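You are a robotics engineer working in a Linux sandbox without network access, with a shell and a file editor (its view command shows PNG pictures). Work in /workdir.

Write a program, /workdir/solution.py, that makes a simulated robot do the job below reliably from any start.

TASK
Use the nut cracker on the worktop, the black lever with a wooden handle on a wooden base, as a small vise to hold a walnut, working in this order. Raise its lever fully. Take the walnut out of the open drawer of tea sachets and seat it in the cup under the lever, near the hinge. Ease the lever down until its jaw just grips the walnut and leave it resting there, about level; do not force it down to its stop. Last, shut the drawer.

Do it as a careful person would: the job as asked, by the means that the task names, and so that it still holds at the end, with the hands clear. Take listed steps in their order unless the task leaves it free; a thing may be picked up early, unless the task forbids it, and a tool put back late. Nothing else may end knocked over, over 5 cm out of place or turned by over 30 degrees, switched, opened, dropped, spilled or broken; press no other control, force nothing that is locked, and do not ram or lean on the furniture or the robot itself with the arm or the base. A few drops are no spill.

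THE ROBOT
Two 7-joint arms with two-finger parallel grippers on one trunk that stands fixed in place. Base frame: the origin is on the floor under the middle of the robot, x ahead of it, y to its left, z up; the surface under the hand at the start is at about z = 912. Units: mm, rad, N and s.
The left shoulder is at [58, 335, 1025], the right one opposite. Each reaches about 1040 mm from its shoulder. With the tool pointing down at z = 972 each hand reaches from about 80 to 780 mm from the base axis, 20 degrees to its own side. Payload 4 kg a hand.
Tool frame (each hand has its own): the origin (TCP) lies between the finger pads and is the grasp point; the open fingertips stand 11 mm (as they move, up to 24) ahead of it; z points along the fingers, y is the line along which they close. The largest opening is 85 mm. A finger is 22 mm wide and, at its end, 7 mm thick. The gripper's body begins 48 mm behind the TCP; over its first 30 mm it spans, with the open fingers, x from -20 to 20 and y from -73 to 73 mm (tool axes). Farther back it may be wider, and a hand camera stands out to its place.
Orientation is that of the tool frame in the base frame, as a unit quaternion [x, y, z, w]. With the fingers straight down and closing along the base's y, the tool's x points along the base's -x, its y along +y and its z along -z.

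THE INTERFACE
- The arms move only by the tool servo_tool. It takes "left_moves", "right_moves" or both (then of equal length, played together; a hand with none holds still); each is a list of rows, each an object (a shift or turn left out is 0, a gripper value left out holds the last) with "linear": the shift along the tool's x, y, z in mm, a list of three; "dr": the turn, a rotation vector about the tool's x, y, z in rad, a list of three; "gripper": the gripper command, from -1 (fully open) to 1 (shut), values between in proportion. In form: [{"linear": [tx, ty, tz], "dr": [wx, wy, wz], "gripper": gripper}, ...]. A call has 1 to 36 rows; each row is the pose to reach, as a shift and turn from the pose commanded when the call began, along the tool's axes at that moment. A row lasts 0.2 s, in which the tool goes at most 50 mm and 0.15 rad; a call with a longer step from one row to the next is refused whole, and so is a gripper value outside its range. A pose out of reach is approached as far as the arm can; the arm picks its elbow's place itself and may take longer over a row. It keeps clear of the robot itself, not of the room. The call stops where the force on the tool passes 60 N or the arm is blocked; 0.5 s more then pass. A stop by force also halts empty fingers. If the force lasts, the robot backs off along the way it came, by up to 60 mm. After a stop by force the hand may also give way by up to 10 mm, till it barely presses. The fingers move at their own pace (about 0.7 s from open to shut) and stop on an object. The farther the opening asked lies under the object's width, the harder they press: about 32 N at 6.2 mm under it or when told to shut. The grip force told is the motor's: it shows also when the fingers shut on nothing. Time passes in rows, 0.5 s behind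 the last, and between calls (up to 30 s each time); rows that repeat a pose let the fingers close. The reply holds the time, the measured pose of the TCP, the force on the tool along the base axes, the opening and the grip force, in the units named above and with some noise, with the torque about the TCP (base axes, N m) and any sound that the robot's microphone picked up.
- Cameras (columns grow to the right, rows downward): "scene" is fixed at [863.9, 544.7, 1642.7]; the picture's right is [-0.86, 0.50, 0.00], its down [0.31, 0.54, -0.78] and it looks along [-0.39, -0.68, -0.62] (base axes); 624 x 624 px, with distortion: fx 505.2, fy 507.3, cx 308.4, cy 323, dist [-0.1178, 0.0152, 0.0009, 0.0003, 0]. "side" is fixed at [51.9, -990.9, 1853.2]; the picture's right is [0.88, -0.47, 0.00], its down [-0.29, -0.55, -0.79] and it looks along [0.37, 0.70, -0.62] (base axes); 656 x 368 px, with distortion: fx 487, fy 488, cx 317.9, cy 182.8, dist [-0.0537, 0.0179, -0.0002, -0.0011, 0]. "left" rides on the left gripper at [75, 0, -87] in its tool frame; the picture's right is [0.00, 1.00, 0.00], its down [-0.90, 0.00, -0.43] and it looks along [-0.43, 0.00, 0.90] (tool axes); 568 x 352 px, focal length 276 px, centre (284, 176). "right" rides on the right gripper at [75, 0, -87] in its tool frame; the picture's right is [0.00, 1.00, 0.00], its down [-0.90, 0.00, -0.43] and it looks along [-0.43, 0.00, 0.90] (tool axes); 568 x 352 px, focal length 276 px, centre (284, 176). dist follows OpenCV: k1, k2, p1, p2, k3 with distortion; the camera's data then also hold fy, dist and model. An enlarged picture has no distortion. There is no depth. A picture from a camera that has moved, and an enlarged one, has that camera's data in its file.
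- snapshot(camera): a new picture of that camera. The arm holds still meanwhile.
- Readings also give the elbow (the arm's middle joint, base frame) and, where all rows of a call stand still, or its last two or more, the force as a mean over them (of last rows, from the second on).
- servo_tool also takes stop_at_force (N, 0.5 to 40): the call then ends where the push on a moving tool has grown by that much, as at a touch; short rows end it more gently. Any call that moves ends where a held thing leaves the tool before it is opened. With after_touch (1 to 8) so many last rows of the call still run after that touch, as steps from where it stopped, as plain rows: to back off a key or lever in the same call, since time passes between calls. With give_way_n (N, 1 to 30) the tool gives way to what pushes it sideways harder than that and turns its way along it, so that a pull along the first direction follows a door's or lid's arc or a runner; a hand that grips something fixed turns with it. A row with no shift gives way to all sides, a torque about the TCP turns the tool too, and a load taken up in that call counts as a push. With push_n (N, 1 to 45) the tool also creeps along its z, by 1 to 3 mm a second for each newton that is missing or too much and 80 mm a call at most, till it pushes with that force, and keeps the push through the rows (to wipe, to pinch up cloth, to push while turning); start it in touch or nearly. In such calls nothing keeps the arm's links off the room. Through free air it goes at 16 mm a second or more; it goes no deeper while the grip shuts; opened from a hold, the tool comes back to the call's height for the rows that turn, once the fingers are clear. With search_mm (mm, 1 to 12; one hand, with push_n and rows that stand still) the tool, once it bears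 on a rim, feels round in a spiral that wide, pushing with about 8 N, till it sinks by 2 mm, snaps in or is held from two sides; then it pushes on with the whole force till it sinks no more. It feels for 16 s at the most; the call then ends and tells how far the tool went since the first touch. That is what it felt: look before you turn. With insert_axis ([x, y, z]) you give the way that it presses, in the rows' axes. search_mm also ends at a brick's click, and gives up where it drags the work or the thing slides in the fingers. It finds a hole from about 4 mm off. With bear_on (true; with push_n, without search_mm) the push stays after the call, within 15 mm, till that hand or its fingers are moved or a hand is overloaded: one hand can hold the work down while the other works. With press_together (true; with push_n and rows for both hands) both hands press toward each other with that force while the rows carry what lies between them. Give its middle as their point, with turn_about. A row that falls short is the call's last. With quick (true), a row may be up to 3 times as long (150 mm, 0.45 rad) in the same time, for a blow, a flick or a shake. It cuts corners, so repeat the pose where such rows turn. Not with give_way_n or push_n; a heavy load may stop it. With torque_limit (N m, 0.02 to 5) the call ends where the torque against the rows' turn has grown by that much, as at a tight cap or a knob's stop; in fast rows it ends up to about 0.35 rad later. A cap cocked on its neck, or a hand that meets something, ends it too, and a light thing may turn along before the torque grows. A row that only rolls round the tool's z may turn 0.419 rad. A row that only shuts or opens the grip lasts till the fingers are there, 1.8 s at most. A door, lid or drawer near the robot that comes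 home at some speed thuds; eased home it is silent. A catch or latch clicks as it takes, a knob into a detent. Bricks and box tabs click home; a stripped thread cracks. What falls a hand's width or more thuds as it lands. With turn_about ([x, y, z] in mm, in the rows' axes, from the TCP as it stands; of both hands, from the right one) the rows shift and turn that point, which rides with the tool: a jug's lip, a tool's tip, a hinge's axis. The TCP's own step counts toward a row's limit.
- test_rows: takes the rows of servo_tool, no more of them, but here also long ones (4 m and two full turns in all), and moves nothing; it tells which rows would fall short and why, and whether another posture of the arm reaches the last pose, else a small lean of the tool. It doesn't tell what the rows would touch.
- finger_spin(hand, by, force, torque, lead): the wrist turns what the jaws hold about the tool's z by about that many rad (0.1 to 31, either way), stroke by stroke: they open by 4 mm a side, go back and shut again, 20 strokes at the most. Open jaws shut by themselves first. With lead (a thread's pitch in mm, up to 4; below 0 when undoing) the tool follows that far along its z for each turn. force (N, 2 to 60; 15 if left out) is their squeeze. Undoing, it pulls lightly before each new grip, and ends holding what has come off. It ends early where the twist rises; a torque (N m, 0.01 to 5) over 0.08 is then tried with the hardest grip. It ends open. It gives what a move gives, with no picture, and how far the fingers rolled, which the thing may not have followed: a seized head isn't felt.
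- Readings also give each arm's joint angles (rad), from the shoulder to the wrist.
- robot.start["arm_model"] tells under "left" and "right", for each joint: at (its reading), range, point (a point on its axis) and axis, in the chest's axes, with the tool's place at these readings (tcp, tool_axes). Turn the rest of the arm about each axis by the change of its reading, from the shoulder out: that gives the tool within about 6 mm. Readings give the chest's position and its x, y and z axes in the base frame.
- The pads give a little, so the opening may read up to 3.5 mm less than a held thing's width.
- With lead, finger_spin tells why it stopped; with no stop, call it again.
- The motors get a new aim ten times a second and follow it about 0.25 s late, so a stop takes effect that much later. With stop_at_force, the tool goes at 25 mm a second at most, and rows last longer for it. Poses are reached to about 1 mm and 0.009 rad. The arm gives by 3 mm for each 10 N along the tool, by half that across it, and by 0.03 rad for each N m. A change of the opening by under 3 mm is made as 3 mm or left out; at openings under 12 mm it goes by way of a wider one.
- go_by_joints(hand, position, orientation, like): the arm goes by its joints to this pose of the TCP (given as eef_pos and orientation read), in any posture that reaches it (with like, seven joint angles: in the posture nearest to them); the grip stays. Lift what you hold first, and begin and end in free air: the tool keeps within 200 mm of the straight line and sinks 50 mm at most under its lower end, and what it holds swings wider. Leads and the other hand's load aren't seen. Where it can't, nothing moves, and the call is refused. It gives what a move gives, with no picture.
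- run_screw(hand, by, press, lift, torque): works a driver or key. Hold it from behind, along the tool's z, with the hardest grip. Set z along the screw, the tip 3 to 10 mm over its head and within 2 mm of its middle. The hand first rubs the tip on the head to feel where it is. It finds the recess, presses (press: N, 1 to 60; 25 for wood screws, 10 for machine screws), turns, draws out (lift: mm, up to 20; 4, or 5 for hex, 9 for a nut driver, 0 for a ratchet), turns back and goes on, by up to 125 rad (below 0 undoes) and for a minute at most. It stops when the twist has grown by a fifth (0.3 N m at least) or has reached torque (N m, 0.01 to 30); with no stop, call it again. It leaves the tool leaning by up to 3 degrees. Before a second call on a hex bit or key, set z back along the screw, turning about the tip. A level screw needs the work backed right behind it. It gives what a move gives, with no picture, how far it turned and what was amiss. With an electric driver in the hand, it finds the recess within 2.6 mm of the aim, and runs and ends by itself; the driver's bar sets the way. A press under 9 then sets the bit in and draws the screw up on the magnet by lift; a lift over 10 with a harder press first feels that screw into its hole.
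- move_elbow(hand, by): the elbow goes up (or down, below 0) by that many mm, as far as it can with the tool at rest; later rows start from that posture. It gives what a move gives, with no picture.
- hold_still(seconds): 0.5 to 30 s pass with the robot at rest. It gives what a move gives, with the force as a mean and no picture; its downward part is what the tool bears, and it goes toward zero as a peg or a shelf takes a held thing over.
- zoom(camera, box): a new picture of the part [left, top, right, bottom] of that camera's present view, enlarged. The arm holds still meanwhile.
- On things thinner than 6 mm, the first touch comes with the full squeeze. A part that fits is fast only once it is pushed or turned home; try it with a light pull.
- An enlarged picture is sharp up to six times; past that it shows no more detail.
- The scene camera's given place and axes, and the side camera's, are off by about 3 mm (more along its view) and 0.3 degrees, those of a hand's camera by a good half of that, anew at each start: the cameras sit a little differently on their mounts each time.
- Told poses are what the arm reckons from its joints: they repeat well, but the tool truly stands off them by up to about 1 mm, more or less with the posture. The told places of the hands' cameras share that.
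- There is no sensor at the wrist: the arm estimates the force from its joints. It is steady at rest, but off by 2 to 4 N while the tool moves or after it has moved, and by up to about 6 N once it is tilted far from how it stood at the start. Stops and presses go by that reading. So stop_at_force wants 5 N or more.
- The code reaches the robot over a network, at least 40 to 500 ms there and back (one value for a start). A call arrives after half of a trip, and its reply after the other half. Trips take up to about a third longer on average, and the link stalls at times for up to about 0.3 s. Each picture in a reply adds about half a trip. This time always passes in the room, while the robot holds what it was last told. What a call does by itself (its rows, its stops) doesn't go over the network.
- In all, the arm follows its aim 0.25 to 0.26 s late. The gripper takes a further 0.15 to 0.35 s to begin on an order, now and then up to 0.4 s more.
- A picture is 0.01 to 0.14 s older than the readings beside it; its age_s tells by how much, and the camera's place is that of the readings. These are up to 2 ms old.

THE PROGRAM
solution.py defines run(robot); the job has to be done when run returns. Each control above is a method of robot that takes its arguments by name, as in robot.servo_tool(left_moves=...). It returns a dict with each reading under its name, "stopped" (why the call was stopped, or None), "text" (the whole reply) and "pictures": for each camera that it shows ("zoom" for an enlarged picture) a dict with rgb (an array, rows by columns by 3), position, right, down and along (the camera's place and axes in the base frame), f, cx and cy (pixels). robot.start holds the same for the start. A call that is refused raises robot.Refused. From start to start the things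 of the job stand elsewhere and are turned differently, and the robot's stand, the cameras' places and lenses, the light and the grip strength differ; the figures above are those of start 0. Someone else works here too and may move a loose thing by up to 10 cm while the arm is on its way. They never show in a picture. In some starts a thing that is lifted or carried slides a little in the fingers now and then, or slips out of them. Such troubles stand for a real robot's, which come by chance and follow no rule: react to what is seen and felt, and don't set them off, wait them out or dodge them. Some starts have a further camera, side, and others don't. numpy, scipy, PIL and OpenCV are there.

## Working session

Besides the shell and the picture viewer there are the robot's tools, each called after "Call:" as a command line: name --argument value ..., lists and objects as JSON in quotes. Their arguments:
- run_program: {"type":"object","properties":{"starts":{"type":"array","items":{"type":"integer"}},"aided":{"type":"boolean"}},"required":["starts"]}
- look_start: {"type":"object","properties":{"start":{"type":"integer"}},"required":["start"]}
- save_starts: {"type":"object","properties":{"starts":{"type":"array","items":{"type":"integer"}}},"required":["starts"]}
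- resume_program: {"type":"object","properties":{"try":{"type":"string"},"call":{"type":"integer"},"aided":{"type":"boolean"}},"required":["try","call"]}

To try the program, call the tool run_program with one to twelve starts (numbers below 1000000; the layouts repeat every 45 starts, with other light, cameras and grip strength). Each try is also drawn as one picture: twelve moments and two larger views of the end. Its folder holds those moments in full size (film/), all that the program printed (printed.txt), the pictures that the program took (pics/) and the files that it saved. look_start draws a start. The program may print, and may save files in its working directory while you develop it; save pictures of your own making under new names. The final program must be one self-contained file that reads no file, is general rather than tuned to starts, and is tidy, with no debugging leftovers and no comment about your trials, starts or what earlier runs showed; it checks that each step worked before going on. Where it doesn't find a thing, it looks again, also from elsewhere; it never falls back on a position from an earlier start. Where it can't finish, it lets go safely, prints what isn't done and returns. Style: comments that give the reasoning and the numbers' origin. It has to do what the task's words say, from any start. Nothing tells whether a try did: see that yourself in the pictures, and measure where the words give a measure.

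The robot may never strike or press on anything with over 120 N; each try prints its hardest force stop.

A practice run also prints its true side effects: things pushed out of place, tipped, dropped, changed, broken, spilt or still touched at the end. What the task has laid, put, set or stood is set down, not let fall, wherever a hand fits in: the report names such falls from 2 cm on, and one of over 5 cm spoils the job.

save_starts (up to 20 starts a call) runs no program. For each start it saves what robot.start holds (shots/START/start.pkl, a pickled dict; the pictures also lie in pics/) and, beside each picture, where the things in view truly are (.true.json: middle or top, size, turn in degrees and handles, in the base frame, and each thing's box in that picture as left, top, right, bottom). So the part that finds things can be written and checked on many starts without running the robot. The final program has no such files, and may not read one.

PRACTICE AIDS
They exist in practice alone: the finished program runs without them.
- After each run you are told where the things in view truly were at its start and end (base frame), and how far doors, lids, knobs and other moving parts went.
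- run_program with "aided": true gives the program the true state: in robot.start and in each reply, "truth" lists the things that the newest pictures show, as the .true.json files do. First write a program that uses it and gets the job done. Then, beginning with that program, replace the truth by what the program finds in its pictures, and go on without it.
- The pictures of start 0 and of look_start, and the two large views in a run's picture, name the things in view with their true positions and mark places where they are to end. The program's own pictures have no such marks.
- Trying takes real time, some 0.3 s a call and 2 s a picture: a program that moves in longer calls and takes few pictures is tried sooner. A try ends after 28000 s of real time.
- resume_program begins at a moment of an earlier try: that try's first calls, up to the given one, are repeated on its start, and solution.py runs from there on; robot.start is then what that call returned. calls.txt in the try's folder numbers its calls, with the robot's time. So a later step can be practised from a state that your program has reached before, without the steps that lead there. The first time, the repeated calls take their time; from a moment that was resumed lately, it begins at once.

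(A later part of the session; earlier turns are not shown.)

```bash
cd /workdir; sed -n 720,1040p dev/core.py
```

```text
        """Lead the lever to an angle with the fingers open on both sides of the handle, coming from its
        right. Only one finger touches, so small errors cannot drag the cracker along."""
        arm, cracker, gap = self.arm, self.cracker, 40
        play = np.sign(goal - cracker.joint) * (gap / 2 - cracker.HANDLE_RADIUS)

        def fork(angle, shift=0.0, back=0.0):
            lever = cracker.axes @ turn(Y, angle)
            # Low down, the hand dips toward the handle so that its body stays over the worktop.
            axes = frame(lever @ turn(X, np.interp(angle, [cracker.PART_WAY, 80], [-20, 0])) @ Y, lever[:, 0])
            return self.on_arc(angle, 180) - shift * axes[:, 1] - (fingertip(gap) - 18 + back) * axes[:, 2], axes

        self.swing(*fork(cracker.joint, back=130))
        arm.move(fork(cracker.joint, back=70), width=gap)
        arm.move(fork(cracker.joint), step=20)
        # The last fifth goes slowly, since it may end on the lever's stop.
        angles = np.interp(np.arange(22), [0, 11, 21], [cracker.joint, goal + (cracker.joint - goal) / 5, goal])
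        arm.move(*[fork(angle, play) for angle in angles], hold=2)
        self.cracker = cracker.with_joint(min(goal, Cracker.TRAVEL[1]))
        arm.move(fork(self.cracker.joint), fork(self.cracker.joint, back=70), step=25)

    def raise_lever(self):
        top = Cracker.TRAVEL[1]
        self.see_cracker()
        if self.cracker.joint < Cracker.PART_WAY - 5:
            self.take_handle()
            self.arm.move(*map(self.pinch, np.linspace(self.cracker.joint, Cracker.PART_WAY, 14)[1:]))
            self.leave_handle(Cracker.PART_WAY)
            require(self.cracker.joint > Cracker.PART_WAY - 5, "the lever did not come up")
        self.guide_lever(top + 1)  # a degree more makes up for the arm's give
        self.see_cracker()
        require(self.cracker.joint > top - 2.5, f"the lever stands at {self.cracker.joint:.0f} degrees")

    def feel_for_walnut(self):
        """Lower the pinched handle, 1.5 mm a row at most, till it meets 5 N. Gives the lever's angle there."""
        def angle_reached():
            position, axes = self.arm.pose
            x, _, z = self.cracker.local(position + (fingertip(24) - 9) * axes[:, 2]) - Cracker.HINGE
            return np.degrees(np.arctan2(z, -x))

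        stop = Cracker.TRAVEL[0]
        # All in one call, since each call measures the force from its own beginning.
        touched = self.arm.servo(map(self.pinch, np.linspace(angle_reached(), stop, 36)), stop_at_force=5)
        require(touched and angle_reached() > stop + 1.2, "the jaw met no walnut")
        return angle_reached()

    def lower_lever(self):
        self.see_cracker()
        if self.cracker.joint > Cracker.PART_WAY + 5:
            self.guide_lever(Cracker.PART_WAY)
            self.see_cracker()
            require(self.cracker.joint < Cracker.PART_WAY + 5, "the lever did not come down")
        self.take_handle()
        # Slowly, as a jolt of the cracker can set the walnut rolling. At 8 degrees the jaw is still 6 mm over it.
        self.arm.move(*map(self.pinch, np.linspace(self.cracker.joint, 8, 34)), hold=2)
        # The force reading wanders by up to 4 N, and the walnut may settle under the jaw. So only a touch
        # that comes twice at the same angle counts.
        touches = [np.inf, self.feel_for_walnut()]
        while abs(touches[-1] - touches[-2]) > 0.4:
            require(len(touches) < 9, "the touch on the walnut is not clear")
            self.arm.move(self.pinch(touches[-1] + 1.2), hold=2)
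            touches.append(self.feel_for_walnut())
        self.leave_handle(touches[-1])
        require(abs(self.cracker.joint) < 5, f"the lever rests at {self.cracker.joint:.0f} degrees")

    # The walnut

    def resting_places(self, around, radius):
        """Where the walnut's middle can lie near a point: in the drawer, or on the worktop and the cracker."""
        places = around * [1, 1, 0] + grid(radius, 3) + (WORKTOP + NUT) * Z
        x, y, _ = self.drawer.local(places).T
        if around[2] < WORKTOP:
            return places[(x > 60 - self.drawer.joint) & (x < 60) & (np.abs(y) < 102)] + Drawer.SACHETS * Z
        on_cracker = self.cracker.local(places)
        on_base = (np.abs(on_cracker - Cracker.MIDDLE)[:, :2] < [147, 50]).all(1)
        places[on_base, 2] += Cracker.BASE_TOP
        places[length((on_cracker - Cracker.SEAT)[:, :2]) < 25, 2] = WORKTOP + Cracker.SEAT[2]
        return places[x > 0]

    def see_walnut(self, around, radius, least):
        """Look for the walnut round a point; least is how sure the sighting has to be."""
        nut, sureness = spot_walnut(self.arm.look(around, radius + 2 * NUT), self.resting_places(around, radius))
        if sureness > least:
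            self.nut = nut
        return sureness > least

    def lookouts(self):
        """Spots to search for the walnut, each with a pose that looks onto it; the likeliest first."""
        drawer, cracker = self.drawer, self.cracker
        inside = drawer.point([-78, 0, Drawer.SACHETS + NUT])
        up = drawer.axes @ [0.25, 1, 0]
        spots = [(inside, viewpoint(inside, drawer.axes @ [0.05, 0.03, -1], 335, up)),
                 (inside + 40 * drawer.rear, viewpoint(inside + 40 * drawer.rear, drawer.axes @ [0.45, 0.3, -1], 335, up))]
        if self.nut is None:
            return spots
        # It has been dropped.
        way = np.arange(0, drawer.local(cracker.origin)[1] - 180, -180)
        for spot in [self.nut] * int(drawer.local(self.nut)[0] > 0) + [drawer.point([x, y, 0]) for x in (100, 280) for y in way]:
            spot = np.r_[spot[:2], WORKTOP + NUT]
            # The camera stays within 600 mm of the shoulder, and 200 mm in front of the raised lever's hinge.
            away = (spot - SHOULDER) * [1, 1, 0]
            sight = max(60, length(away) - 600) * unit(away) - 310 * Z
            sight += max(0, cracker.local(spot - sight)[0] + 200) * cracker.rear
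            spots.append((spot, viewpoint(spot, sight, length(sight), sight * [1, 1, 0])))
        return sorted(spots, key=lambda entry: length((entry[0] - self.nut)[:2]))

    def find_walnut(self):
        # A doubtful sighting is taken only when no lookout has given a clear one.
        for least, (spot, pose) in itertools.product((0.68, 0.55), self.lookouts()):
            if spot[2] < WORKTOP:
                self.see_drawer(pose, self.drawer.joint + np.array([-20, 20]))
            else:
                self.travel(*pose)
                self.arm.grip(OPEN)
                self.cracker = locate(self.arm.look(), self.cracker) or self.cracker
            if self.see_walnut(spot, 115, least):
                return
        raise Setback("the walnut is not to be seen")

    def grasp(self, axes, back=0.0, up=0.0):
        """The walnut's middle goes about 6 mm inside the pads' end and lower edge. The leaning fingers then
        reach 8 mm under it, so that it just meets the cup's floor before they meet the rim."""
        if length(self.nut - self.cracker.point(Cracker.SEAT)) < 25:
            up += 3  # in the cup, the fingers have to shut over the rim
        return self.nut + up * Z - axes @ [-5.5, 0, fingertip(2 * NUT) - 6 + back], axes

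    def plan_grasp(self, opening):
        """The lean of the hand that keeps it farthest from the drawer, the worktop and the cracker."""
        hand = skin(finger_solids(opening) + HAND_BODY)
        obstacles = [ConvexHull(thing.point(solid)) for thing in (self.drawer, self.cracker) for solid, _ in thing.solids()]
        # What the walnut lies on is left out: grasp() keeps the same distance from it at any lean.
        obstacles = [np.unique(hull.equations.round(6), axis=0) for hull in obstacles if hull.max_bound[2] > self.nut[2] - 8]
        options = []
        for heading in bearing(self.nut - SHOULDER) + np.arange(-70, 31, 5):
            for tilt in range(20, 61, 5):
                position, axes = self.grasp(leaning(turn(Z, heading) @ X, tilt))
                if REACH[0] < length(shoulder_to_wrist(position, axes)) < REACH[1]:
                    points = np.c_[position + hand @ axes.T, np.ones(len(hand))]
                    room = min((points @ faces.T).max(1).min() for faces in obstacles)
                    # 15 mm of room is plenty. Beyond that, a pose like the one at the cup is preferred.
                    merit = min(room, 15) - 0.15 * abs(tilt - 47) - 0.01 * abs(heading - self.cracker.state[2])
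                    options.append((merit, room, axes))
        require(options, "the walnut is out of reach")
        _, room, axes = max(options, key=lambda option: option[0])
        require(room > -2, "there is no room for the hand at the walnut")
        return axes

    def pick_walnut(self):
        arm, opening = self.arm, 50  # 9 mm to spare on each side
        axes = self.plan_grasp(opening)
        sightings = [self.nut]
        for back, up in ((90, 40), (45, 8)):
            arm.move(self.grasp(axes, back, up), width=opening, step=25)
            # The fingers hide part of its outline here, and there is little to mistake for it within 15 mm.
            if self.see_walnut(self.nut, 15, 0.55):
                sightings.append(self.nut)
        require(len(sightings) > 1, "the walnut is no longer there")
        self.nut = np.median(sightings, 0)
        arm.servo([self.grasp(axes)], step=10, stop_at_force=10)
        require(length(arm.pose[0] - self.grasp(axes)[0]) < 6, "the hand met something on its way to the walnut")
        arm.grip(22)  # 6 mm under its least width gives the full squeeze
        require(26 < arm.width < 43, "the fingers missed the walnut")
        position, axes = arm.pose
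        self.in_hand = (self.nut - position) @ axes * [1, 0, 1]  # the jaws have centred it

    def carry(self, *stations, **options):
        """Take the walnut through pairs of a place for its middle and tool axes. Tells whether it was stopped."""
        stopped = self.arm.servo([(place - axes @ self.in_hand, axes) for place, axes in stations], **options)
        if stopped:
            self.arm.grip(22)
        position, axes = self.arm.pose
        self.nut = position + axes @ self.in_hand
        if self.arm.width < 26:
            self.in_hand = None
            raise Setback("the walnut slipped out of the fingers")
        return stopped

    def check_hold(self):
        """See whether the walnut has slid along the pads. The camera sees its slide across the line of sight,
        which is about level; the rest is felt when it is set down."""
        position, axes = self.arm.pose
        across = unit(np.cross(self.in_hand - CAMERA, Y))
        places = position + (self.in_hand + np.arange(-12, 12.1)[:, None] * across) @ axes.T
        nut, sureness = spot_walnut(self.arm.look(self.nut, 3 * NUT), places)
        seen = (nut - position) @ axes * [1, 0, 1]
        # The fingers hide more than half of its outline, and a shift under 4 mm is within the error.
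        if sureness > 0.25 and length(seen - self.in_hand) > 4:
            self.in_hand = seen

    def bring_walnut(self):
        """Carry it low, and only over the drawer and the worktop: it cannot fall far or to the floor."""
        drawer, axes = self.drawer, self.arm.pose[1]
        # At a tilt of 45 degrees or more the camera clears the raised lever.
        tilt = max(45, np.degrees(np.arccos(-axes[2, 2])))
        final = leaning(self.cracker.rear, tilt)
        twist = Rotation.from_matrix(final @ axes.T).as_rotvec()
        begun = Rotation.from_rotvec(0.25 * twist).as_matrix() @ axes
        height = 45  # the fingers then pass 18 mm over the cracker's base
        stations = [(self.nut + 20 * Z - 15 * axes[:, 2], axes)]
        if self.nut[2] < WORKTOP:
            # Up in front of the worktop's edge, then across that edge within the drawer's width.
            x, y = min(drawer.local(self.nut)[0], -68), np.clip(drawer.local(self.nut)[1], -40, 40)
            stations += [(drawer.point([x, y, -52]), axes), (drawer.point([x, y, height]), axes),
                         (drawer.point([120, -30, height]), begun)]
        else:
            stations += [(np.r_[stations[0][0][:2], max(stations[0][0][2], WORKTOP + height)], axes)]
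        require(not self.carry(*stations, step=20), self.arm.reading["stopped"])
        # The lever is approached from its front.
        x, y, _ = self.cracker.local(self.nut)
        before_cup = Cracker.SEAT + [-80, 0, 30]
        stations = [(self.cracker.point([min(x, before_cup[0]), np.clip(y, -110, 110), max(height + 10, self.nut[2] - WORKTOP)]), final)]
        require(not self.carry(*stations, step=25), self.arm.reading["stopped"])
        self.check_hold()
        require(not self.carry((self.cracker.point(before_cup), final), step=25), self.arm.reading["stopped"])

    def set_in_cup(self):
        arm = self.arm
        seen = locate(arm.look(), self.cracker)
        require(seen, "the cup is not where it was")
        self.cracker = seen
        seat, axes = seen.point(Cracker.SEAT), leaning(seen.rear, np.degrees(np.arccos(-arm.pose[1][2, 2])))
        require(not self.carry((seat + [0, 0, 30] - 50 * seen.rear, axes), (seat + 22 * Z, axes), step=15), arm.reading["stopped"])
        # Down at 1 mm a row until the walnut, or a fingertip on the cup's rim, touches.
        self.carry((seat + 14 * Z, axes), step=4)
        self.carry((seat - 2 * Z, axes), step=1, stop_at_force=5)
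        require(self.nut[2] < seat[2] + 15, "the walnut met something over the cup")
        # Let go at once, it could tip over with a swing and roll on into a corner. So the fingers part in
        # their smallest steps, and steady it while it settles.
        self.in_hand = None
        for width in arm.width + 3.3 * np.arange(1, 5):
            arm.grip(width)
        position = arm.pose[0]
        arm.move((position + 6 * Z - 5 * seen.rear, axes), (position + 25 * Z - 60 * axes[:, 2], axes), step=15)
        self.cracker = locate(arm.look(), seen) or seen
        require(self.see_walnut(self.cracker.point(Cracker.SEAT), 24, 0.68), "the walnut is not in the cup")

    def seated(self):
        return length(self.nut - self.cracker.point(Cracker.SEAT)) < 11

    def seat_walnut(self):
        self.find_walnut()
        if not self.seated():
            self.pick_walnut()
            self.bring_walnut()
            self.set_in_cup()
            require(self.seated(), "the walnut lies beside the cup's middle")
        position, axes = self.arm.pose
        self.arm.move((position + self.cracker.axes @ [-60, -130, 60], axes), width=60)

    # The drawer

    def shut_drawer(self):
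        """Push its front with the shut fingertips. It draws itself in over the last 20 mm."""
        arm = self.arm

        def in_front():
            return viewpoint(self.drawer.point([-93, 0, -122]), self.drawer.axes @ [0.45, 0.3, -1], 340, self.drawer.axes @ [0.7, 1, 0])

        def push(out, up=0.0):
            # The hand leans further as it goes, so that its body keeps clear of the worktop's edge.
            axes = leaning(self.drawer.axes @ unit([1, 0.6, 0]), np.interp(out, [30, 240], [50, 35]), camera_behind=True)
            # The spot lies right of the handle, and the fingertips' corner leads their middle by 7.5 mm.
            return self.drawer.point([Drawer.FACE - 7.5 - out, -92, up - 117]) - fingertip(0) * axes[:, 2], axes

        everywhere = range(0, Drawer.TRAVEL[1], 20)
        self.see_drawer(in_front(), everywhere)
        out = self.drawer.joint
        self.swing(*push(max(out + 45, 120), up=130))  # 45 mm clears the handle on the way down
        arm.move(push(max(out + 45, 120)), width=0)
        arm.move(push(out + 15))
        if out > 40:
            arm.move(push(out - 10), step=5, hold=2)
            arm.move(push(30), step=14, hold=2)
        # It is home when the push is stopped where the shut front stands; a stiff one gets a firmer push.
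        for force in (12, 25, 40):
            stopped = arm.servo([push(8)], step=3, stop_at_force=force) or arm.servo([push(-15)], step=1, stop_at_force=force)
            out = (push(0)[0] - arm.pose[0]) @ self.drawer.rear
            if stopped and out < 8:
                break
        self.drawer = self.drawer.with_joint(max(out, 0))
        position, axes = arm.pose
        arm.move((position + self.drawer.axes @ [-80, 0, 20], axes), (position + self.drawer.axes @ [-160, 0, 180], axes))
        require(stopped and out < 8, "the drawer does not go home")
        self.see_drawer(in_front(), everywhere)
        require(self.drawer.joint < 20, "the drawer has come open again")

    def let_go(self):
        """Set down the walnut if it is held, open the fingers and back off to a safe height."""
        arm = self.arm
        position, axes = arm.pose
        if self.in_hand is not None:
            arm.servo([(np.r_[position[:2], WORKTOP + Drawer.SACHETS + NUT], axes)], step=3, stop_at_force=6)
            position = arm.pose[0]
            self.nut, self.in_hand = position + axes @ self.in_hand, None
        if arm.width > 15:  # shut fingers hold nothing, and may lack the room to open
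            arm.grip(max(arm.width, 50))
        back = position - 90 * axes[:, 2]
        arm.servo([(back, axes), (np.r_[back[:2], max(back[2], WORKTOP + 150)], axes)], step=20)


def run(robot):
    job = Job(robot)
    steps = [("find the nut cracker and the drawer", job.survey), ("raise the lever", job.raise_lever),
             ("seat the walnut in the cup", job.seat_walnut), ("ease the lever onto the walnut", job.lower_lever),
             ("shut the drawer", job.shut_drawer)]
    for done, (name, step) in enumerate(steps):
        for _ in range(TRIES):
            try:
                step()
                break
            except (Setback, robot.Refused) as setback:
                print(f"Could not {name} at this attempt: {setback}.")
                job.let_go()
        else:
            print("Not done: " + "; ".join(name for name, _ in steps[done:]) + ".")
            return
    print(f"Done: the lever rests on the walnut at {job.cracker.joint:.1f} degrees, and the drawer is shut.")
```

```bash
cd /workdir; cat dev/mk.sh; cat dev/ed.py; tail -n 120 solution.py; ls; ls dev
```

```text
#!/bin/sh
cd /workdir; if [ "$1" = h ]; then cat dev/core.py dev/harness.py > solution.py; else cp dev/core.py solution.py; fi
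class Ed:
    def __init__(s,f='/workdir/dev/core.py'): s.f=f; s.s=open(f).read()
    def __call__(s,a,b):
        assert s.s.count(a)==1,(s.s.count(a),a); s.s=s.s.replace(a,b); open(s.f,'w').write(s.s)
    def between(s,a,z,b):
        assert s.s.count(a)==1,(s.s.count(a),a); i=s.s.index(a); j=s.s.index(z,i+1); s.s=s.s[:i]+b+s.s[j:]; open(s.f,'w').write(s.s)
        def in_front():
            return viewpoint(self.drawer.point([-93, 0, -122]), self.drawer.axes @ [0.45, 0.3, -1], 340, self.drawer.axes @ [0.7, 1, 0])

        def push(out, up=0.0):
            # The hand leans further as it goes, so that its body keeps clear of the worktop's edge.
            axes = leaning(self.drawer.axes @ unit([1, 0.6, 0]), np.interp(out, [30, 240], [50, 35]), camera_behind=True)
            # The spot lies right of the handle, and the fingertips' corner leads their middle by 7.5 mm.
            return self.drawer.point([Drawer.FACE - 7.5 - out, -92, up - 117]) - fingertip(0) * axes[:, 2], axes

        everywhere = range(0, Drawer.TRAVEL[1], 20)
        self.see_drawer(in_front(), everywhere)
        out = self.drawer.joint
        self.swing(*push(max(out + 45, 120), up=130))  # 45 mm clears the handle on the way down
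        arm.move(push(max(out + 45, 120)), width=0)
        arm.move(push(out + 15))
        if out > 40:
            arm.move(push(out - 10), step=5, hold=2)
            arm.move(push(30), step=14, hold=2)
        # It is home when the push is stopped where the shut front stands; a stiff one gets a firmer push.
        for force in (12, 25, 40):
            stopped = arm.servo([push(8)], step=3, stop_at_force=force) or arm.servo([push(-15)], step=1, stop_at_force=force)
            out = (push(0)[0] - arm.pose[0]) @ self.drawer.rear
            if stopped and out < 8:
                break
        self.drawer = self.drawer.with_joint(max(out, 0))
        position, axes = arm.pose
        arm.move((position + self.drawer.axes @ [-80, 0, 20], axes), (position + self.drawer.axes @ [-160, 0, 180], axes))
        require(stopped and out < 8, "the drawer does not go home")
        self.see_drawer(in_front(), everywhere)
        require(self.drawer.joint < 20, "the drawer has come open again")

    def let_go(self):
        """Set down the walnut if it is held, open the fingers and back off to a safe height."""
        arm = self.arm
        position, axes = arm.pose
        if self.in_hand is not None:
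            arm.servo([(np.r_[position[:2], WORKTOP + Drawer.SACHETS + NUT], axes)], step=3, stop_at_force=6)
            position = arm.pose[0]
            self.nut, self.in_hand = position + axes @ self.in_hand, None
        if arm.width > 15:  # shut fingers hold nothing, and may lack the room to open
            arm.grip(max(arm.width, 50))
        back = position - 90 * axes[:, 2]
        arm.servo([(back, axes), (np.r_[back[:2], max(back[2], WORKTOP + 150)], axes)], step=20)


def run(robot):
    job = Job(robot)
    steps = [("find the nut cracker and the drawer", job.survey), ("raise the lever", job.raise_lever),
             ("seat the walnut in the cup", job.seat_walnut), ("ease the lever onto the walnut", job.lower_lever),
             ("shut the drawer", job.shut_drawer)]
    for done, (name, step) in enumerate(steps):
        for _ in range(TRIES):
            try:
                step()
                break
            except (Setback, robot.Refused) as setback:
                print(f"Could not {name} at this attempt: {setback}.")
                job.let_go()
        else:
            print("Not done: " + "; ".join(name for name, _ in steps[done:]) + ".")
            return
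    print(f"Done: the lever rests on the walnut at {job.cracker.joint:.1f} degrees, and the drawer is shut.")


# ======== development harness ========
import json, sys, builtins, traceback
_U=np.array([1,-1,0])/2**.5; _V=np.array([1,1,0])/2**.5
def _K(p): p=np.array(p,float); return np.array([p@_U,p@_V,p[2]])
def _f(v,n=0): return ' '.join(f'{x:.{n}f}' for x in v)
_LOG=open('out.txt','w'); _T={}; _PICS=[]
def _log(*a): builtins.print(*a,file=_LOG); _LOG.flush()
def print(*a): builtins.print(*a); _log('>>>',*a)
def _who():
    st=[f.name for f in traceback.extract_stack() if hasattr(Job,f.name)]
    return '.'.join(st[-2:])
class _Spy:
    def __init__(s,r): s.r=r; s.start=r.start; s.Refused=r.Refused; s.last=r.start; s.note(r.start)
    def note(s,r):
        for t in r.get('truth',[]): _T[t['name']]=t
    def __getattr__(s,name):
        def call(**k):
            try: r=getattr(s.r,name)(**k)
            except s.r.Refused as e: _log('REFUSED',name,e); raise
            s.note(r)
            if name in('snapshot','zoom'):
                pic=list(r['pictures'].values())[0]; cam=k['camera']
                _PICS.append(dict(tag=_who(),cam=cam,position=np.array(pic['position']).tolist(),f=pic['f'],truth=dict(_T),seen=[t['name'] for t in r.get('truth',[])],pose=[x.tolist() for x in hand_pose(s.last,cam)] if cam in('left','right') else None,width=s.last.get(cam+'_width'),mount=_ARM[0].mount_error.tolist()))
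                json.dump(_PICS,open('log.json','w'))
                _log(f'  pic{len(_PICS)-1} {name} {_who()}')
            else:
                s.last=r; h=k.get('hand','right')
                extra=[l for l in r['text'].split('\n') if not l.startswith(('t:','left_','right_','chest','right joints','left joints','hardest','stops so','stopped in'))]
                _log(f"{name[:2]} {_who()} t{r['t']:.0f} p[{_f(_K(r[h+'_eef_pos']))}] F[{_f(_K(r[h+'_wrist_force']))}] w{r[h+'_width']} q[{_f(r[h+'_joint angles'],1)}]",(r['stopped'] or '')[:90],extra or '')
            return r
        return call
_locate,_spot,_run,_init,_plan=locate,spot_walnut,run,Arm.__init__,Job.plan_grasp
_ARM=[]
def _arm(self,robot): _init(self,robot); _ARM.append(self)
Arm.__init__=_arm
def locate(view,guess,joints=None):
    t=_locate(view,guess,joints)
    if t is None: _log('    locate NONE',guess.NAME); return t
    s=f'    {t.NAME} {_f(_K(t.origin)[:2])} h{t.state[2]:.1f} j{t.joint:.1f} sup{fit(view,t,(.01,)*4,(1.2,))[1].mean():.2f}'
    L=_T.get('nut cracker lever'); d=_T.get('toaster drawer')
    if isinstance(t,Cracker) and L: s+=f" err {_f(_K(t.origin-L['pivot'])[:2],1)} h{t.state[2]-bearing(L['axis'])+90:.1f} j{t.joint-L['now']:.1f} (true {L['now']})"
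    if isinstance(t,Drawer) and d: s+=f" err {_f(_K(t.origin-d['centre']-(d['now']-207)*_U)[:2],1)} j{t.joint-d['now']:.1f}"
    _log(s); return t
def spot_walnut(view,places):
    n,sc=_spot(view,places)
    if n is not None: _log(f'    nut {_f(_K(n))} sure{sc:.2f}',f"err {_f(_K(n-_T['walnut']['centre']),1)}" if 'walnut' in _T else '')
    return n,sc
def run(robot): _run(_Spy(robot))
def run(robot):
    r=robot.hold_still(seconds=0.5); r['pictures']={}; robot.start=r
    job=Job(robot); arm=job.arm
    def tell(tag):
        r=robot.snapshot(camera='scene'); T={t['name']:t for t in r['truth']}; L=T['nut cracker lever']; w=T.get('walnut')
        print(tag,'L',L['now'],'nut',w and (w.get('tilt'),w['centre']),'F',arm.reading['right_wrist_force'])
    arm.grip(50); tell('open')
    for k in range(3): robot.hold_still(seconds=30); tell('later')
__pycache__
dev
pics
runs
shots
solution.py
start0
aided.py
base.py
cal.py
core.py
core_014.py
dv.py
ed.py
gs.py
harness.py
kin.py
lib.py
m_left.png
m_right.png
m_scene.png
m_side.png
mk.sh
mont.py
o.png
off.py
pv.py
pz.py
see.py
sim.py
sim2.py
sm.py
t1.py
t2.py
t3.py
t4.py
t5.py
t6.py
t7.py
t8.py
t9.py
tab.py
tc.py
tf.py
tw.py
tw10.py
tw11.py
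tw2.py
tw3.py
tw4.py
tw5.py
tw6.py
tw7.py
tw8.py
tw9.py
ws.py
```

Call:
resume_program --try "019_start149" --call 106 --aided true

```text
start 149: the program ran to its end; ended at 326 s after 9 calls; force stops 0; side effects: none; picture: runs/020_start149/film.png
truly, at the start (base frame, mm): nut cracker lever middle [593.0, -310.0, 961.0], turned to -6.0 degrees (shut -6.0, open 80.0); walnut middle [739.0, 156.0, 765.0], turned -141.0 degrees; nut cracker cup top [657.0, -374.0, 935.0], turned -135.0 degrees; toaster drawer middle [705.0, 138.0, 771.0], slid to 250.0 (shut 0.0, open 340.0)
truly, at the end (base frame, mm): nut cracker lever middle [588.0, -316.0, 974.0], turned to -0.5 degrees (shut -6.0, open 80.0); walnut middle [655.0, -389.0, 951.0], turned -154.0 degrees; nut cracker cup top [654.0, -380.0, 935.0], turned -134.0 degrees; toaster drawer middle [705.0, 138.0, 771.0], slid to 250.0 (shut 0.0, open 340.0); nut cracker middle [603.0, -331.0, 950.0], turned -134.0 degrees; dishwasher heavy button middle [459.0, -183.0, 806.0], slid to -0.0 (shut 0.0, open 2.0); dishwasher normal button middle [431.0, -211.0, 806.0], slid to -0.0 (shut 0.0, open 2.0); dishwasher quick button middle [402.0, -240.0, 806.0], slid to -0.0 (shut 0.0, open 2.0); dishwasher cancel button middle [346.0, -296.0, 806.0], slid to -0.0 (shut 0.0, open 2.0); dishwasher start button middle [300.0, -342.0, 806.0], slid to -0.0 (shut 0.0, open 2.0); browning dial middle [871.0, -209.0, 954.0], turned to 90.0 degrees (shut 0.0, open 180.0); toaster cancel button middle [873.0, -240.0, 957.0], slid to -0.0 (shut 0.0, open 2.0); tea sachet middle [690.0, 53.0, 749.0], turned -138.0 degrees; tea sachet middle [632.0, 109.0, 749.0], turned -131.0 degrees; lemon middle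 [584.0, -683.0, 935.0], turned -133.0 degrees
truly, parts that move: nut cracker lever turns from -6 (shut) to 80 (open) degrees: -6 at the start, -6 to 80 on the way, -0.5 at the end; toaster drawer slides from 0 (shut) to 340 (open) mm: 250 at the start, 250 to 250 on the way, 250 at the end; dishwasher quick button slides from 0 (shut) to 2 (open) mm: -0 at the start, -0 to -0 on the way, -0 at the end; dishwasher normal button slides from 0 (shut) to 2 (open) mm: -0 at the start, -0 to -0 on the way, -0 at the end; dishwasher cancel button slides from 0 (shut) to 2 (open) mm: -0 at the start, -0 to -0 on the way, -0 at the end; dishwasher heavy button slides from 0 (shut) to 2 (open) mm: -0 at the start, -0 to -0 on the way, -0 at the end; dishwasher start button slides from 0 (shut) to 2 (open) mm: -0 at the start, -0 to -0 on the way, -0 at the end; toaster cancel button slides from 0 (shut) to 2 (open) mm: -0 at the start, -0 to -0 on the way, -0 at the end
open L -0.5 nut (69, [655.0, -389.0, 951.0]) F [1.3, 1.2, -2.7]
later L -0.5 nut (69, [655.0, -389.0, 951.0]) F [1.3, 1.2, -2.7]
later L -0.5 nut (69, [655.0, -389.0, 951.0]) F [1.3, 1.2, -2.7]
later L -0.5 nut (69, [655.0, -389.0, 951.0]) F [1.3, 1.2, -2.7]
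```

```bash
cd /workdir; cp dev/core.py solution.py; cp dev/core.py dev/core_019.py; ls runs | tail -30; for d in runs/015* runs/019*; do echo $d; grep -A1 -E "pic.*(see_cracker|confirm_cracker)" $d/out.txt | grep -v '^--' | paste - - | sed -E 's/ +pic[0-9]+ snapshot //; s/nut cracker//' | grep -B1 confirm | grep -v '^--' | cut -c1-150; done
```

```text
014_start117
014_start118
014_start119
014_start120
014_start121
014_start122
014_start123
014_start124
014_start125
014_start126
015_start104
015_start107
015_start110
015_start112
015_start121
015_start127
015_start128
015_start129
016_start104
017_start104
018_start104
019_start130
019_start131
019_start132
019_start133
019_start134
019_start135
019_start136
019_start149
020_start149
runs/015_start104
raise_lever.see_cracker	     773 201 h-45.0 j-6.5 sup0.86 err 0.1 1.3 h0.0 j-0.5 (true -6.0)
take_handle.confirm_cracker	     774 202 h-44.6 j-6.5 sup0.92 err 0.7 1.6 h0.4 j-0.5 (true -6.0)
raise_lever.see_cracker	     775 202 h-44.6 j79.9 sup0.90 err 0.4 2.1 h0.4 j-0.1 (true 80.0)
set_in_cup.confirm_cracker	     775 201 h-45.3 j79.8 sup0.84 err 0.5 0.7 h-0.3 j-0.2 (true 80.0)
lower_lever.see_cracker	     774 202 h-44.6 j30.2 sup0.89 err 0.2 2.0 h0.4 j-0.1 (true 30.3)
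take_handle.confirm_cracker	     774 203 h-44.5 j30.2 sup0.80 err 0.0 2.5 h0.5 j-0.1 (true 30.3)
runs/015_start107
raise_lever.see_cracker	     876 201 h-45.1 j-6.1 sup0.79 err -0.1 0.5 h-0.1 j-0.1 (true -6.0)
take_handle.confirm_cracker	     876 200 h-45.0 j-6.1 sup0.92 err 0.2 -0.4 h0.0 j-0.1 (true -6.0)
raise_lever.see_cracker	     877 200 h-44.9 j80.1 sup0.86 err -0.1 0.8 h0.1 j0.1 (true 80.0)
set_in_cup.confirm_cracker	     877 200 h-45.5 j80.1 sup0.77 err -0.3 0.1 h-0.5 j0.1 (true 80.0)
lower_lever.see_cracker	     877 201 h-44.8 j30.0 sup0.87 err -0.2 1.3 h0.2 j0.1 (true 29.9)
take_handle.confirm_cracker	     877 200 h-44.7 j30.0 sup0.86 err 0.1 1.0 h0.3 j0.1 (true 29.9)
runs/015_start110
raise_lever.see_cracker	     691 200 h-45.5 j-6.4 sup0.87 err -1.4 -0.4 h-0.5 j-0.4 (true -6.0)
take_handle.confirm_cracker	     693 199 h-44.8 j-6.4 sup0.85 err 0.8 -0.7 h0.2 j-0.4 (true -6.0)
raise_lever.see_cracker	     692 200 h-44.9 j80.3 sup0.95 err -0.4 -0.4 h-0.3 j0.3 (true 80.0)
set_in_cup.confirm_cracker	     694 200 h-44.7 j80.3 sup0.90 err 1.3 -0.6 h-0.1 j0.3 (true 80.0)
lower_lever.see_cracker	     692 200 h-45.1 j30.1 sup0.92 err -0.4 -0.5 h-0.5 j-0.1 (true 30.2)
take_handle.confirm_cracker	    locate NONE 
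runs/015_start112
raise_lever.see_cracker	     835 199 h-45.3 j-6.4 sup0.81 err 0.1 -0.7 h-0.3 j-0.4 (true -6.0)
take_handle.confirm_cracker	     836 200 h-44.9 j-6.4 sup0.92 err 1.3 0.0 h0.1 j-0.4 (true -6.0)
raise_lever.see_cracker	     838 199 h-45.0 j80.0 sup0.86 err 0.3 -0.8 h-0.0 j-0.0 (true 80.0)
set_in_cup.confirm_cracker	     838 199 h-45.7 j80.0 sup0.80 err 1.1 -0.7 h-0.7 j-0.0 (true 80.0)
lower_lever.see_cracker	     838 199 h-45.1 j29.7 sup0.89 err 0.4 -0.9 h-0.1 j0.0 (true 29.7)
take_handle.confirm_cracker	     838 199 h-45.2 j29.7 sup0.85 err 0.5 -0.5 h-0.2 j0.0 (true 29.7)
runs/015_start121
raise_lever.see_cracker	     721 256 h-44.7 j-6.3 sup0.89 err -0.7 2.1 h0.3 j-0.3 (true -6.0)
take_handle.confirm_cracker	     719 257 h-44.4 j-6.3 sup0.84 err -3.4 3.4 h0.6 j-0.3 (true -6.0)
raise_lever.see_cracker	     722 256 h-44.7 j80.0 sup0.88 err -0.9 1.3 h0.3 j-0.0 (true 80.0)
set_in_cup.confirm_cracker	     722 256 h-44.7 j80.0 sup0.87 err -0.8 1.6 h0.3 j-0.0 (true 80.0)
lower_lever.see_cracker	     722 256 h-44.7 j30.0 sup0.89 err -1.1 1.9 h0.3 j-0.1 (true 30.1)
take_handle.confirm_cracker	     717 258 h-44.4 j30.0 sup0.75 err -6.1 3.2 h0.6 j-0.1 (true 30.1)
runs/015_start127
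raise_lever.see_cracker	     827 151 h-45.0 j-6.2 sup0.85 err -0.3 1.1 h0.0 j-0.2 (true -6.0)
take_handle.confirm_cracker	     828 151 h-44.7 j-6.2 sup0.92 err 0.5 1.5 h0.3 j-0.2 (true -6.0)
raise_lever.see_cracker	     828 152 h-44.7 j80.0 sup0.91 err -0.0 1.3 h0.3 j-0.0 (true 80.0)
set_in_cup.confirm_cracker	     829 151 h-45.2 j80.0 sup0.84 err 1.3 0.5 h-0.2 j-0.0 (true 80.0)
lower_lever.see_cracker	     828 153 h-44.5 j30.5 sup0.92 err -0.2 1.9 h0.5 j0.1 (true 30.4)
take_handle.confirm_cracker	     828 152 h-44.9 j30.5 sup0.82 err 0.2 1.1 h0.1 j0.1 (true 30.4)
runs/015_start128
raise_lever.see_cracker	     722 141 h-45.5 j-6.3 sup0.88 err 0.3 -1.3 h-0.5 j-0.3 (true -6.0)
take_handle.confirm_cracker	     720 141 h-45.0 j-6.3 sup0.81 err -2.2 -1.5 h-0.0 j-0.3 (true -6.0)
raise_lever.see_cracker	     723 141 h-45.3 j80.2 sup0.91 err 0.3 -0.8 h-0.3 j0.2 (true 80.0)
set_in_cup.confirm_cracker	     723 140 h-45.4 j80.2 sup0.90 err 0.5 -1.2 h-0.4 j0.2 (true 80.0)
lower_lever.see_cracker	     723 141 h-45.2 j30.1 sup0.93 err 0.4 -0.6 h-0.2 j0.0 (true 30.1)
take_handle.confirm_cracker	    locate NONE 
runs/015_start129
raise_lever.see_cracker	     722 122 h-44.7 j-5.9 sup0.88 err 0.5 3.0 h0.3 j0.1 (true -6.0)
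take_handle.confirm_cracker	     721 123 h-44.5 j-5.9 sup0.87 err -0.7 3.5 h0.5 j0.1 (true -6.0)
raise_lever.see_cracker	     725 124 h-45.0 j79.9 sup0.91 err 0.6 2.8 h-0.0 j-0.1 (true 80.0)
set_in_cup.confirm_cracker	     726 122 h-44.4 j79.9 sup0.89 err 1.0 1.1 h0.6 j-0.1 (true 80.0)
lower_lever.see_cracker	     725 124 h-44.6 j30.8 sup0.92 err 0.7 3.5 h0.4 j0.1 (true 30.7)
take_handle.confirm_cracker	     722 124 h-44.6 j30.8 sup0.75 err -2.3 2.8 h0.4 j0.1 (true 30.7)
runs/019_start130
raise_lever.see_cracker	     723 207 h-45.0 j-5.9 sup0.88 err 1.5 -1.5 h0.0 j0.1 (true -6.0)
take_handle.confirm_cracker	     725 209 h-44.8 j-5.9 sup0.91 err 3.2 0.1 h0.2 j0.1 (true -6.0)
lower_lever.see_cracker	     725 207 h-44.7 j30.1 sup0.92 err 1.1 -0.9 h-0.1 j-0.3 (true 30.4)
take_handle.confirm_cracker	     724 208 h-44.8 j30.1 sup0.84 err -0.2 0.2 h-0.2 j-0.3 (true 30.4)
runs/019_start131
raise_lever.see_cracker	     722 115 h-44.8 j-6.0 sup0.86 err -0.3 0.8 h0.2 j-0.0 (true -6.0)
take_handle.confirm_cracker	     723 115 h-44.7 j-6.0 sup0.88 err 1.0 1.5 h0.3 j-0.0 (true -6.0)
lower_lever.see_cracker	     722 116 h-44.7 j30.7 sup0.93 err -0.4 1.0 h0.3 j0.2 (true 30.5)
take_handle.confirm_cracker	    locate NONE 
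runs/019_start132
raise_lever.see_cracker	     771 271 h-44.6 j-6.1 sup0.86 err -1.0 2.1 h0.4 j-0.1 (true -6.0)
take_handle.confirm_cracker	     774 270 h-45.0 j-6.1 sup0.89 err 1.8 0.9 h0.0 j-0.1 (true -6.0)
lower_lever.see_cracker	     771 271 h-44.6 j30.2 sup0.90 err -0.8 0.7 h0.4 j-0.1 (true 30.3)
take_handle.confirm_cracker	     773 270 h-44.8 j30.2 sup0.83 err 0.7 0.1 h0.2 j-0.1 (true 30.3)
runs/019_start133
raise_lever.see_cracker	     720 282 h-44.7 j-6.2 sup0.88 err -1.6 1.4 h0.3 j-0.2 (true -6.0)
take_handle.confirm_cracker	     719 283 h-44.3 j-6.2 sup0.83 err -2.6 2.2 h0.7 j-0.2 (true -6.0)
lower_lever.see_cracker	     719 283 h-44.6 j29.9 sup0.88 err -1.3 1.9 h0.4 j0.0 (true 29.9)
take_handle.confirm_cracker	    locate NONE 
runs/019_start134
raise_lever.see_cracker	     799 200 h-45.0 j-6.4 sup0.85 err 0.5 -0.4 h0.0 j-0.4 (true -6.0)
take_handle.confirm_cracker	     798 200 h-44.9 j-6.4 sup0.89 err -0.5 0.3 h0.1 j-0.4 (true -6.0)
lower_lever.see_cracker	     799 199 h-45.0 j30.6 sup0.91 err 1.2 0.1 h0.0 j-0.1 (true 30.7)
take_handle.confirm_cracker	     797 200 h-45.0 j30.6 sup0.82 err -0.4 0.6 h-0.0 j-0.1 (true 30.7)
runs/019_start135
raise_lever.see_cracker	     722 181 h-45.1 j-6.3 sup0.86 err -0.3 -0.5 h-0.1 j-0.3 (true -6.0)
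take_handle.confirm_cracker	     724 182 h-44.6 j-6.3 sup0.91 err 2.0 -0.2 h0.4 j-0.3 (true -6.0)
lower_lever.see_cracker	     723 181 h-44.8 j30.1 sup0.91 err -0.1 -0.0 h0.2 j-0.1 (true 30.2)
take_handle.confirm_cracker	     722 181 h-44.8 j30.1 sup0.81 err -0.6 0.4 h0.2 j-0.1 (true 30.2)
runs/019_start136
raise_lever.see_cracker	     722 338 h-45.4 j-6.2 sup0.88 err -0.8 -0.4 h-0.4 j-0.2 (true -6.0)
take_handle.confirm_cracker	     722 339 h-44.8 j-6.2 sup0.85 err -0.8 0.9 h0.2 j-0.2 (true -6.0)
lower_lever.see_cracker	     722 339 h-45.2 j30.2 sup0.88 err 0.2 -0.0 h-0.2 j0.0 (true 30.2)
take_handle.confirm_cracker	    locate NONE 
runs/019_start149
raise_lever.see_cracker	     772 198 h-44.9 j-6.7 sup0.85 err -1.3 -2.5 h0.1 j-0.7 (true -6.0)
take_handle.confirm_cracker	     775 201 h-44.4 j-6.7 sup0.90 err 2.3 1.2 h0.6 j-0.7 (true -6.0)
lower_lever.see_cracker	     773 195 h-44.2 j30.0 sup0.91 err -1.3 -2.5 h0.4 j-0.3 (true 30.3)
take_handle.confirm_cracker	     776 198 h-44.2 j30.0 sup0.79 err 1.4 0.7 h0.4 j-0.3 (true 30.3)
```

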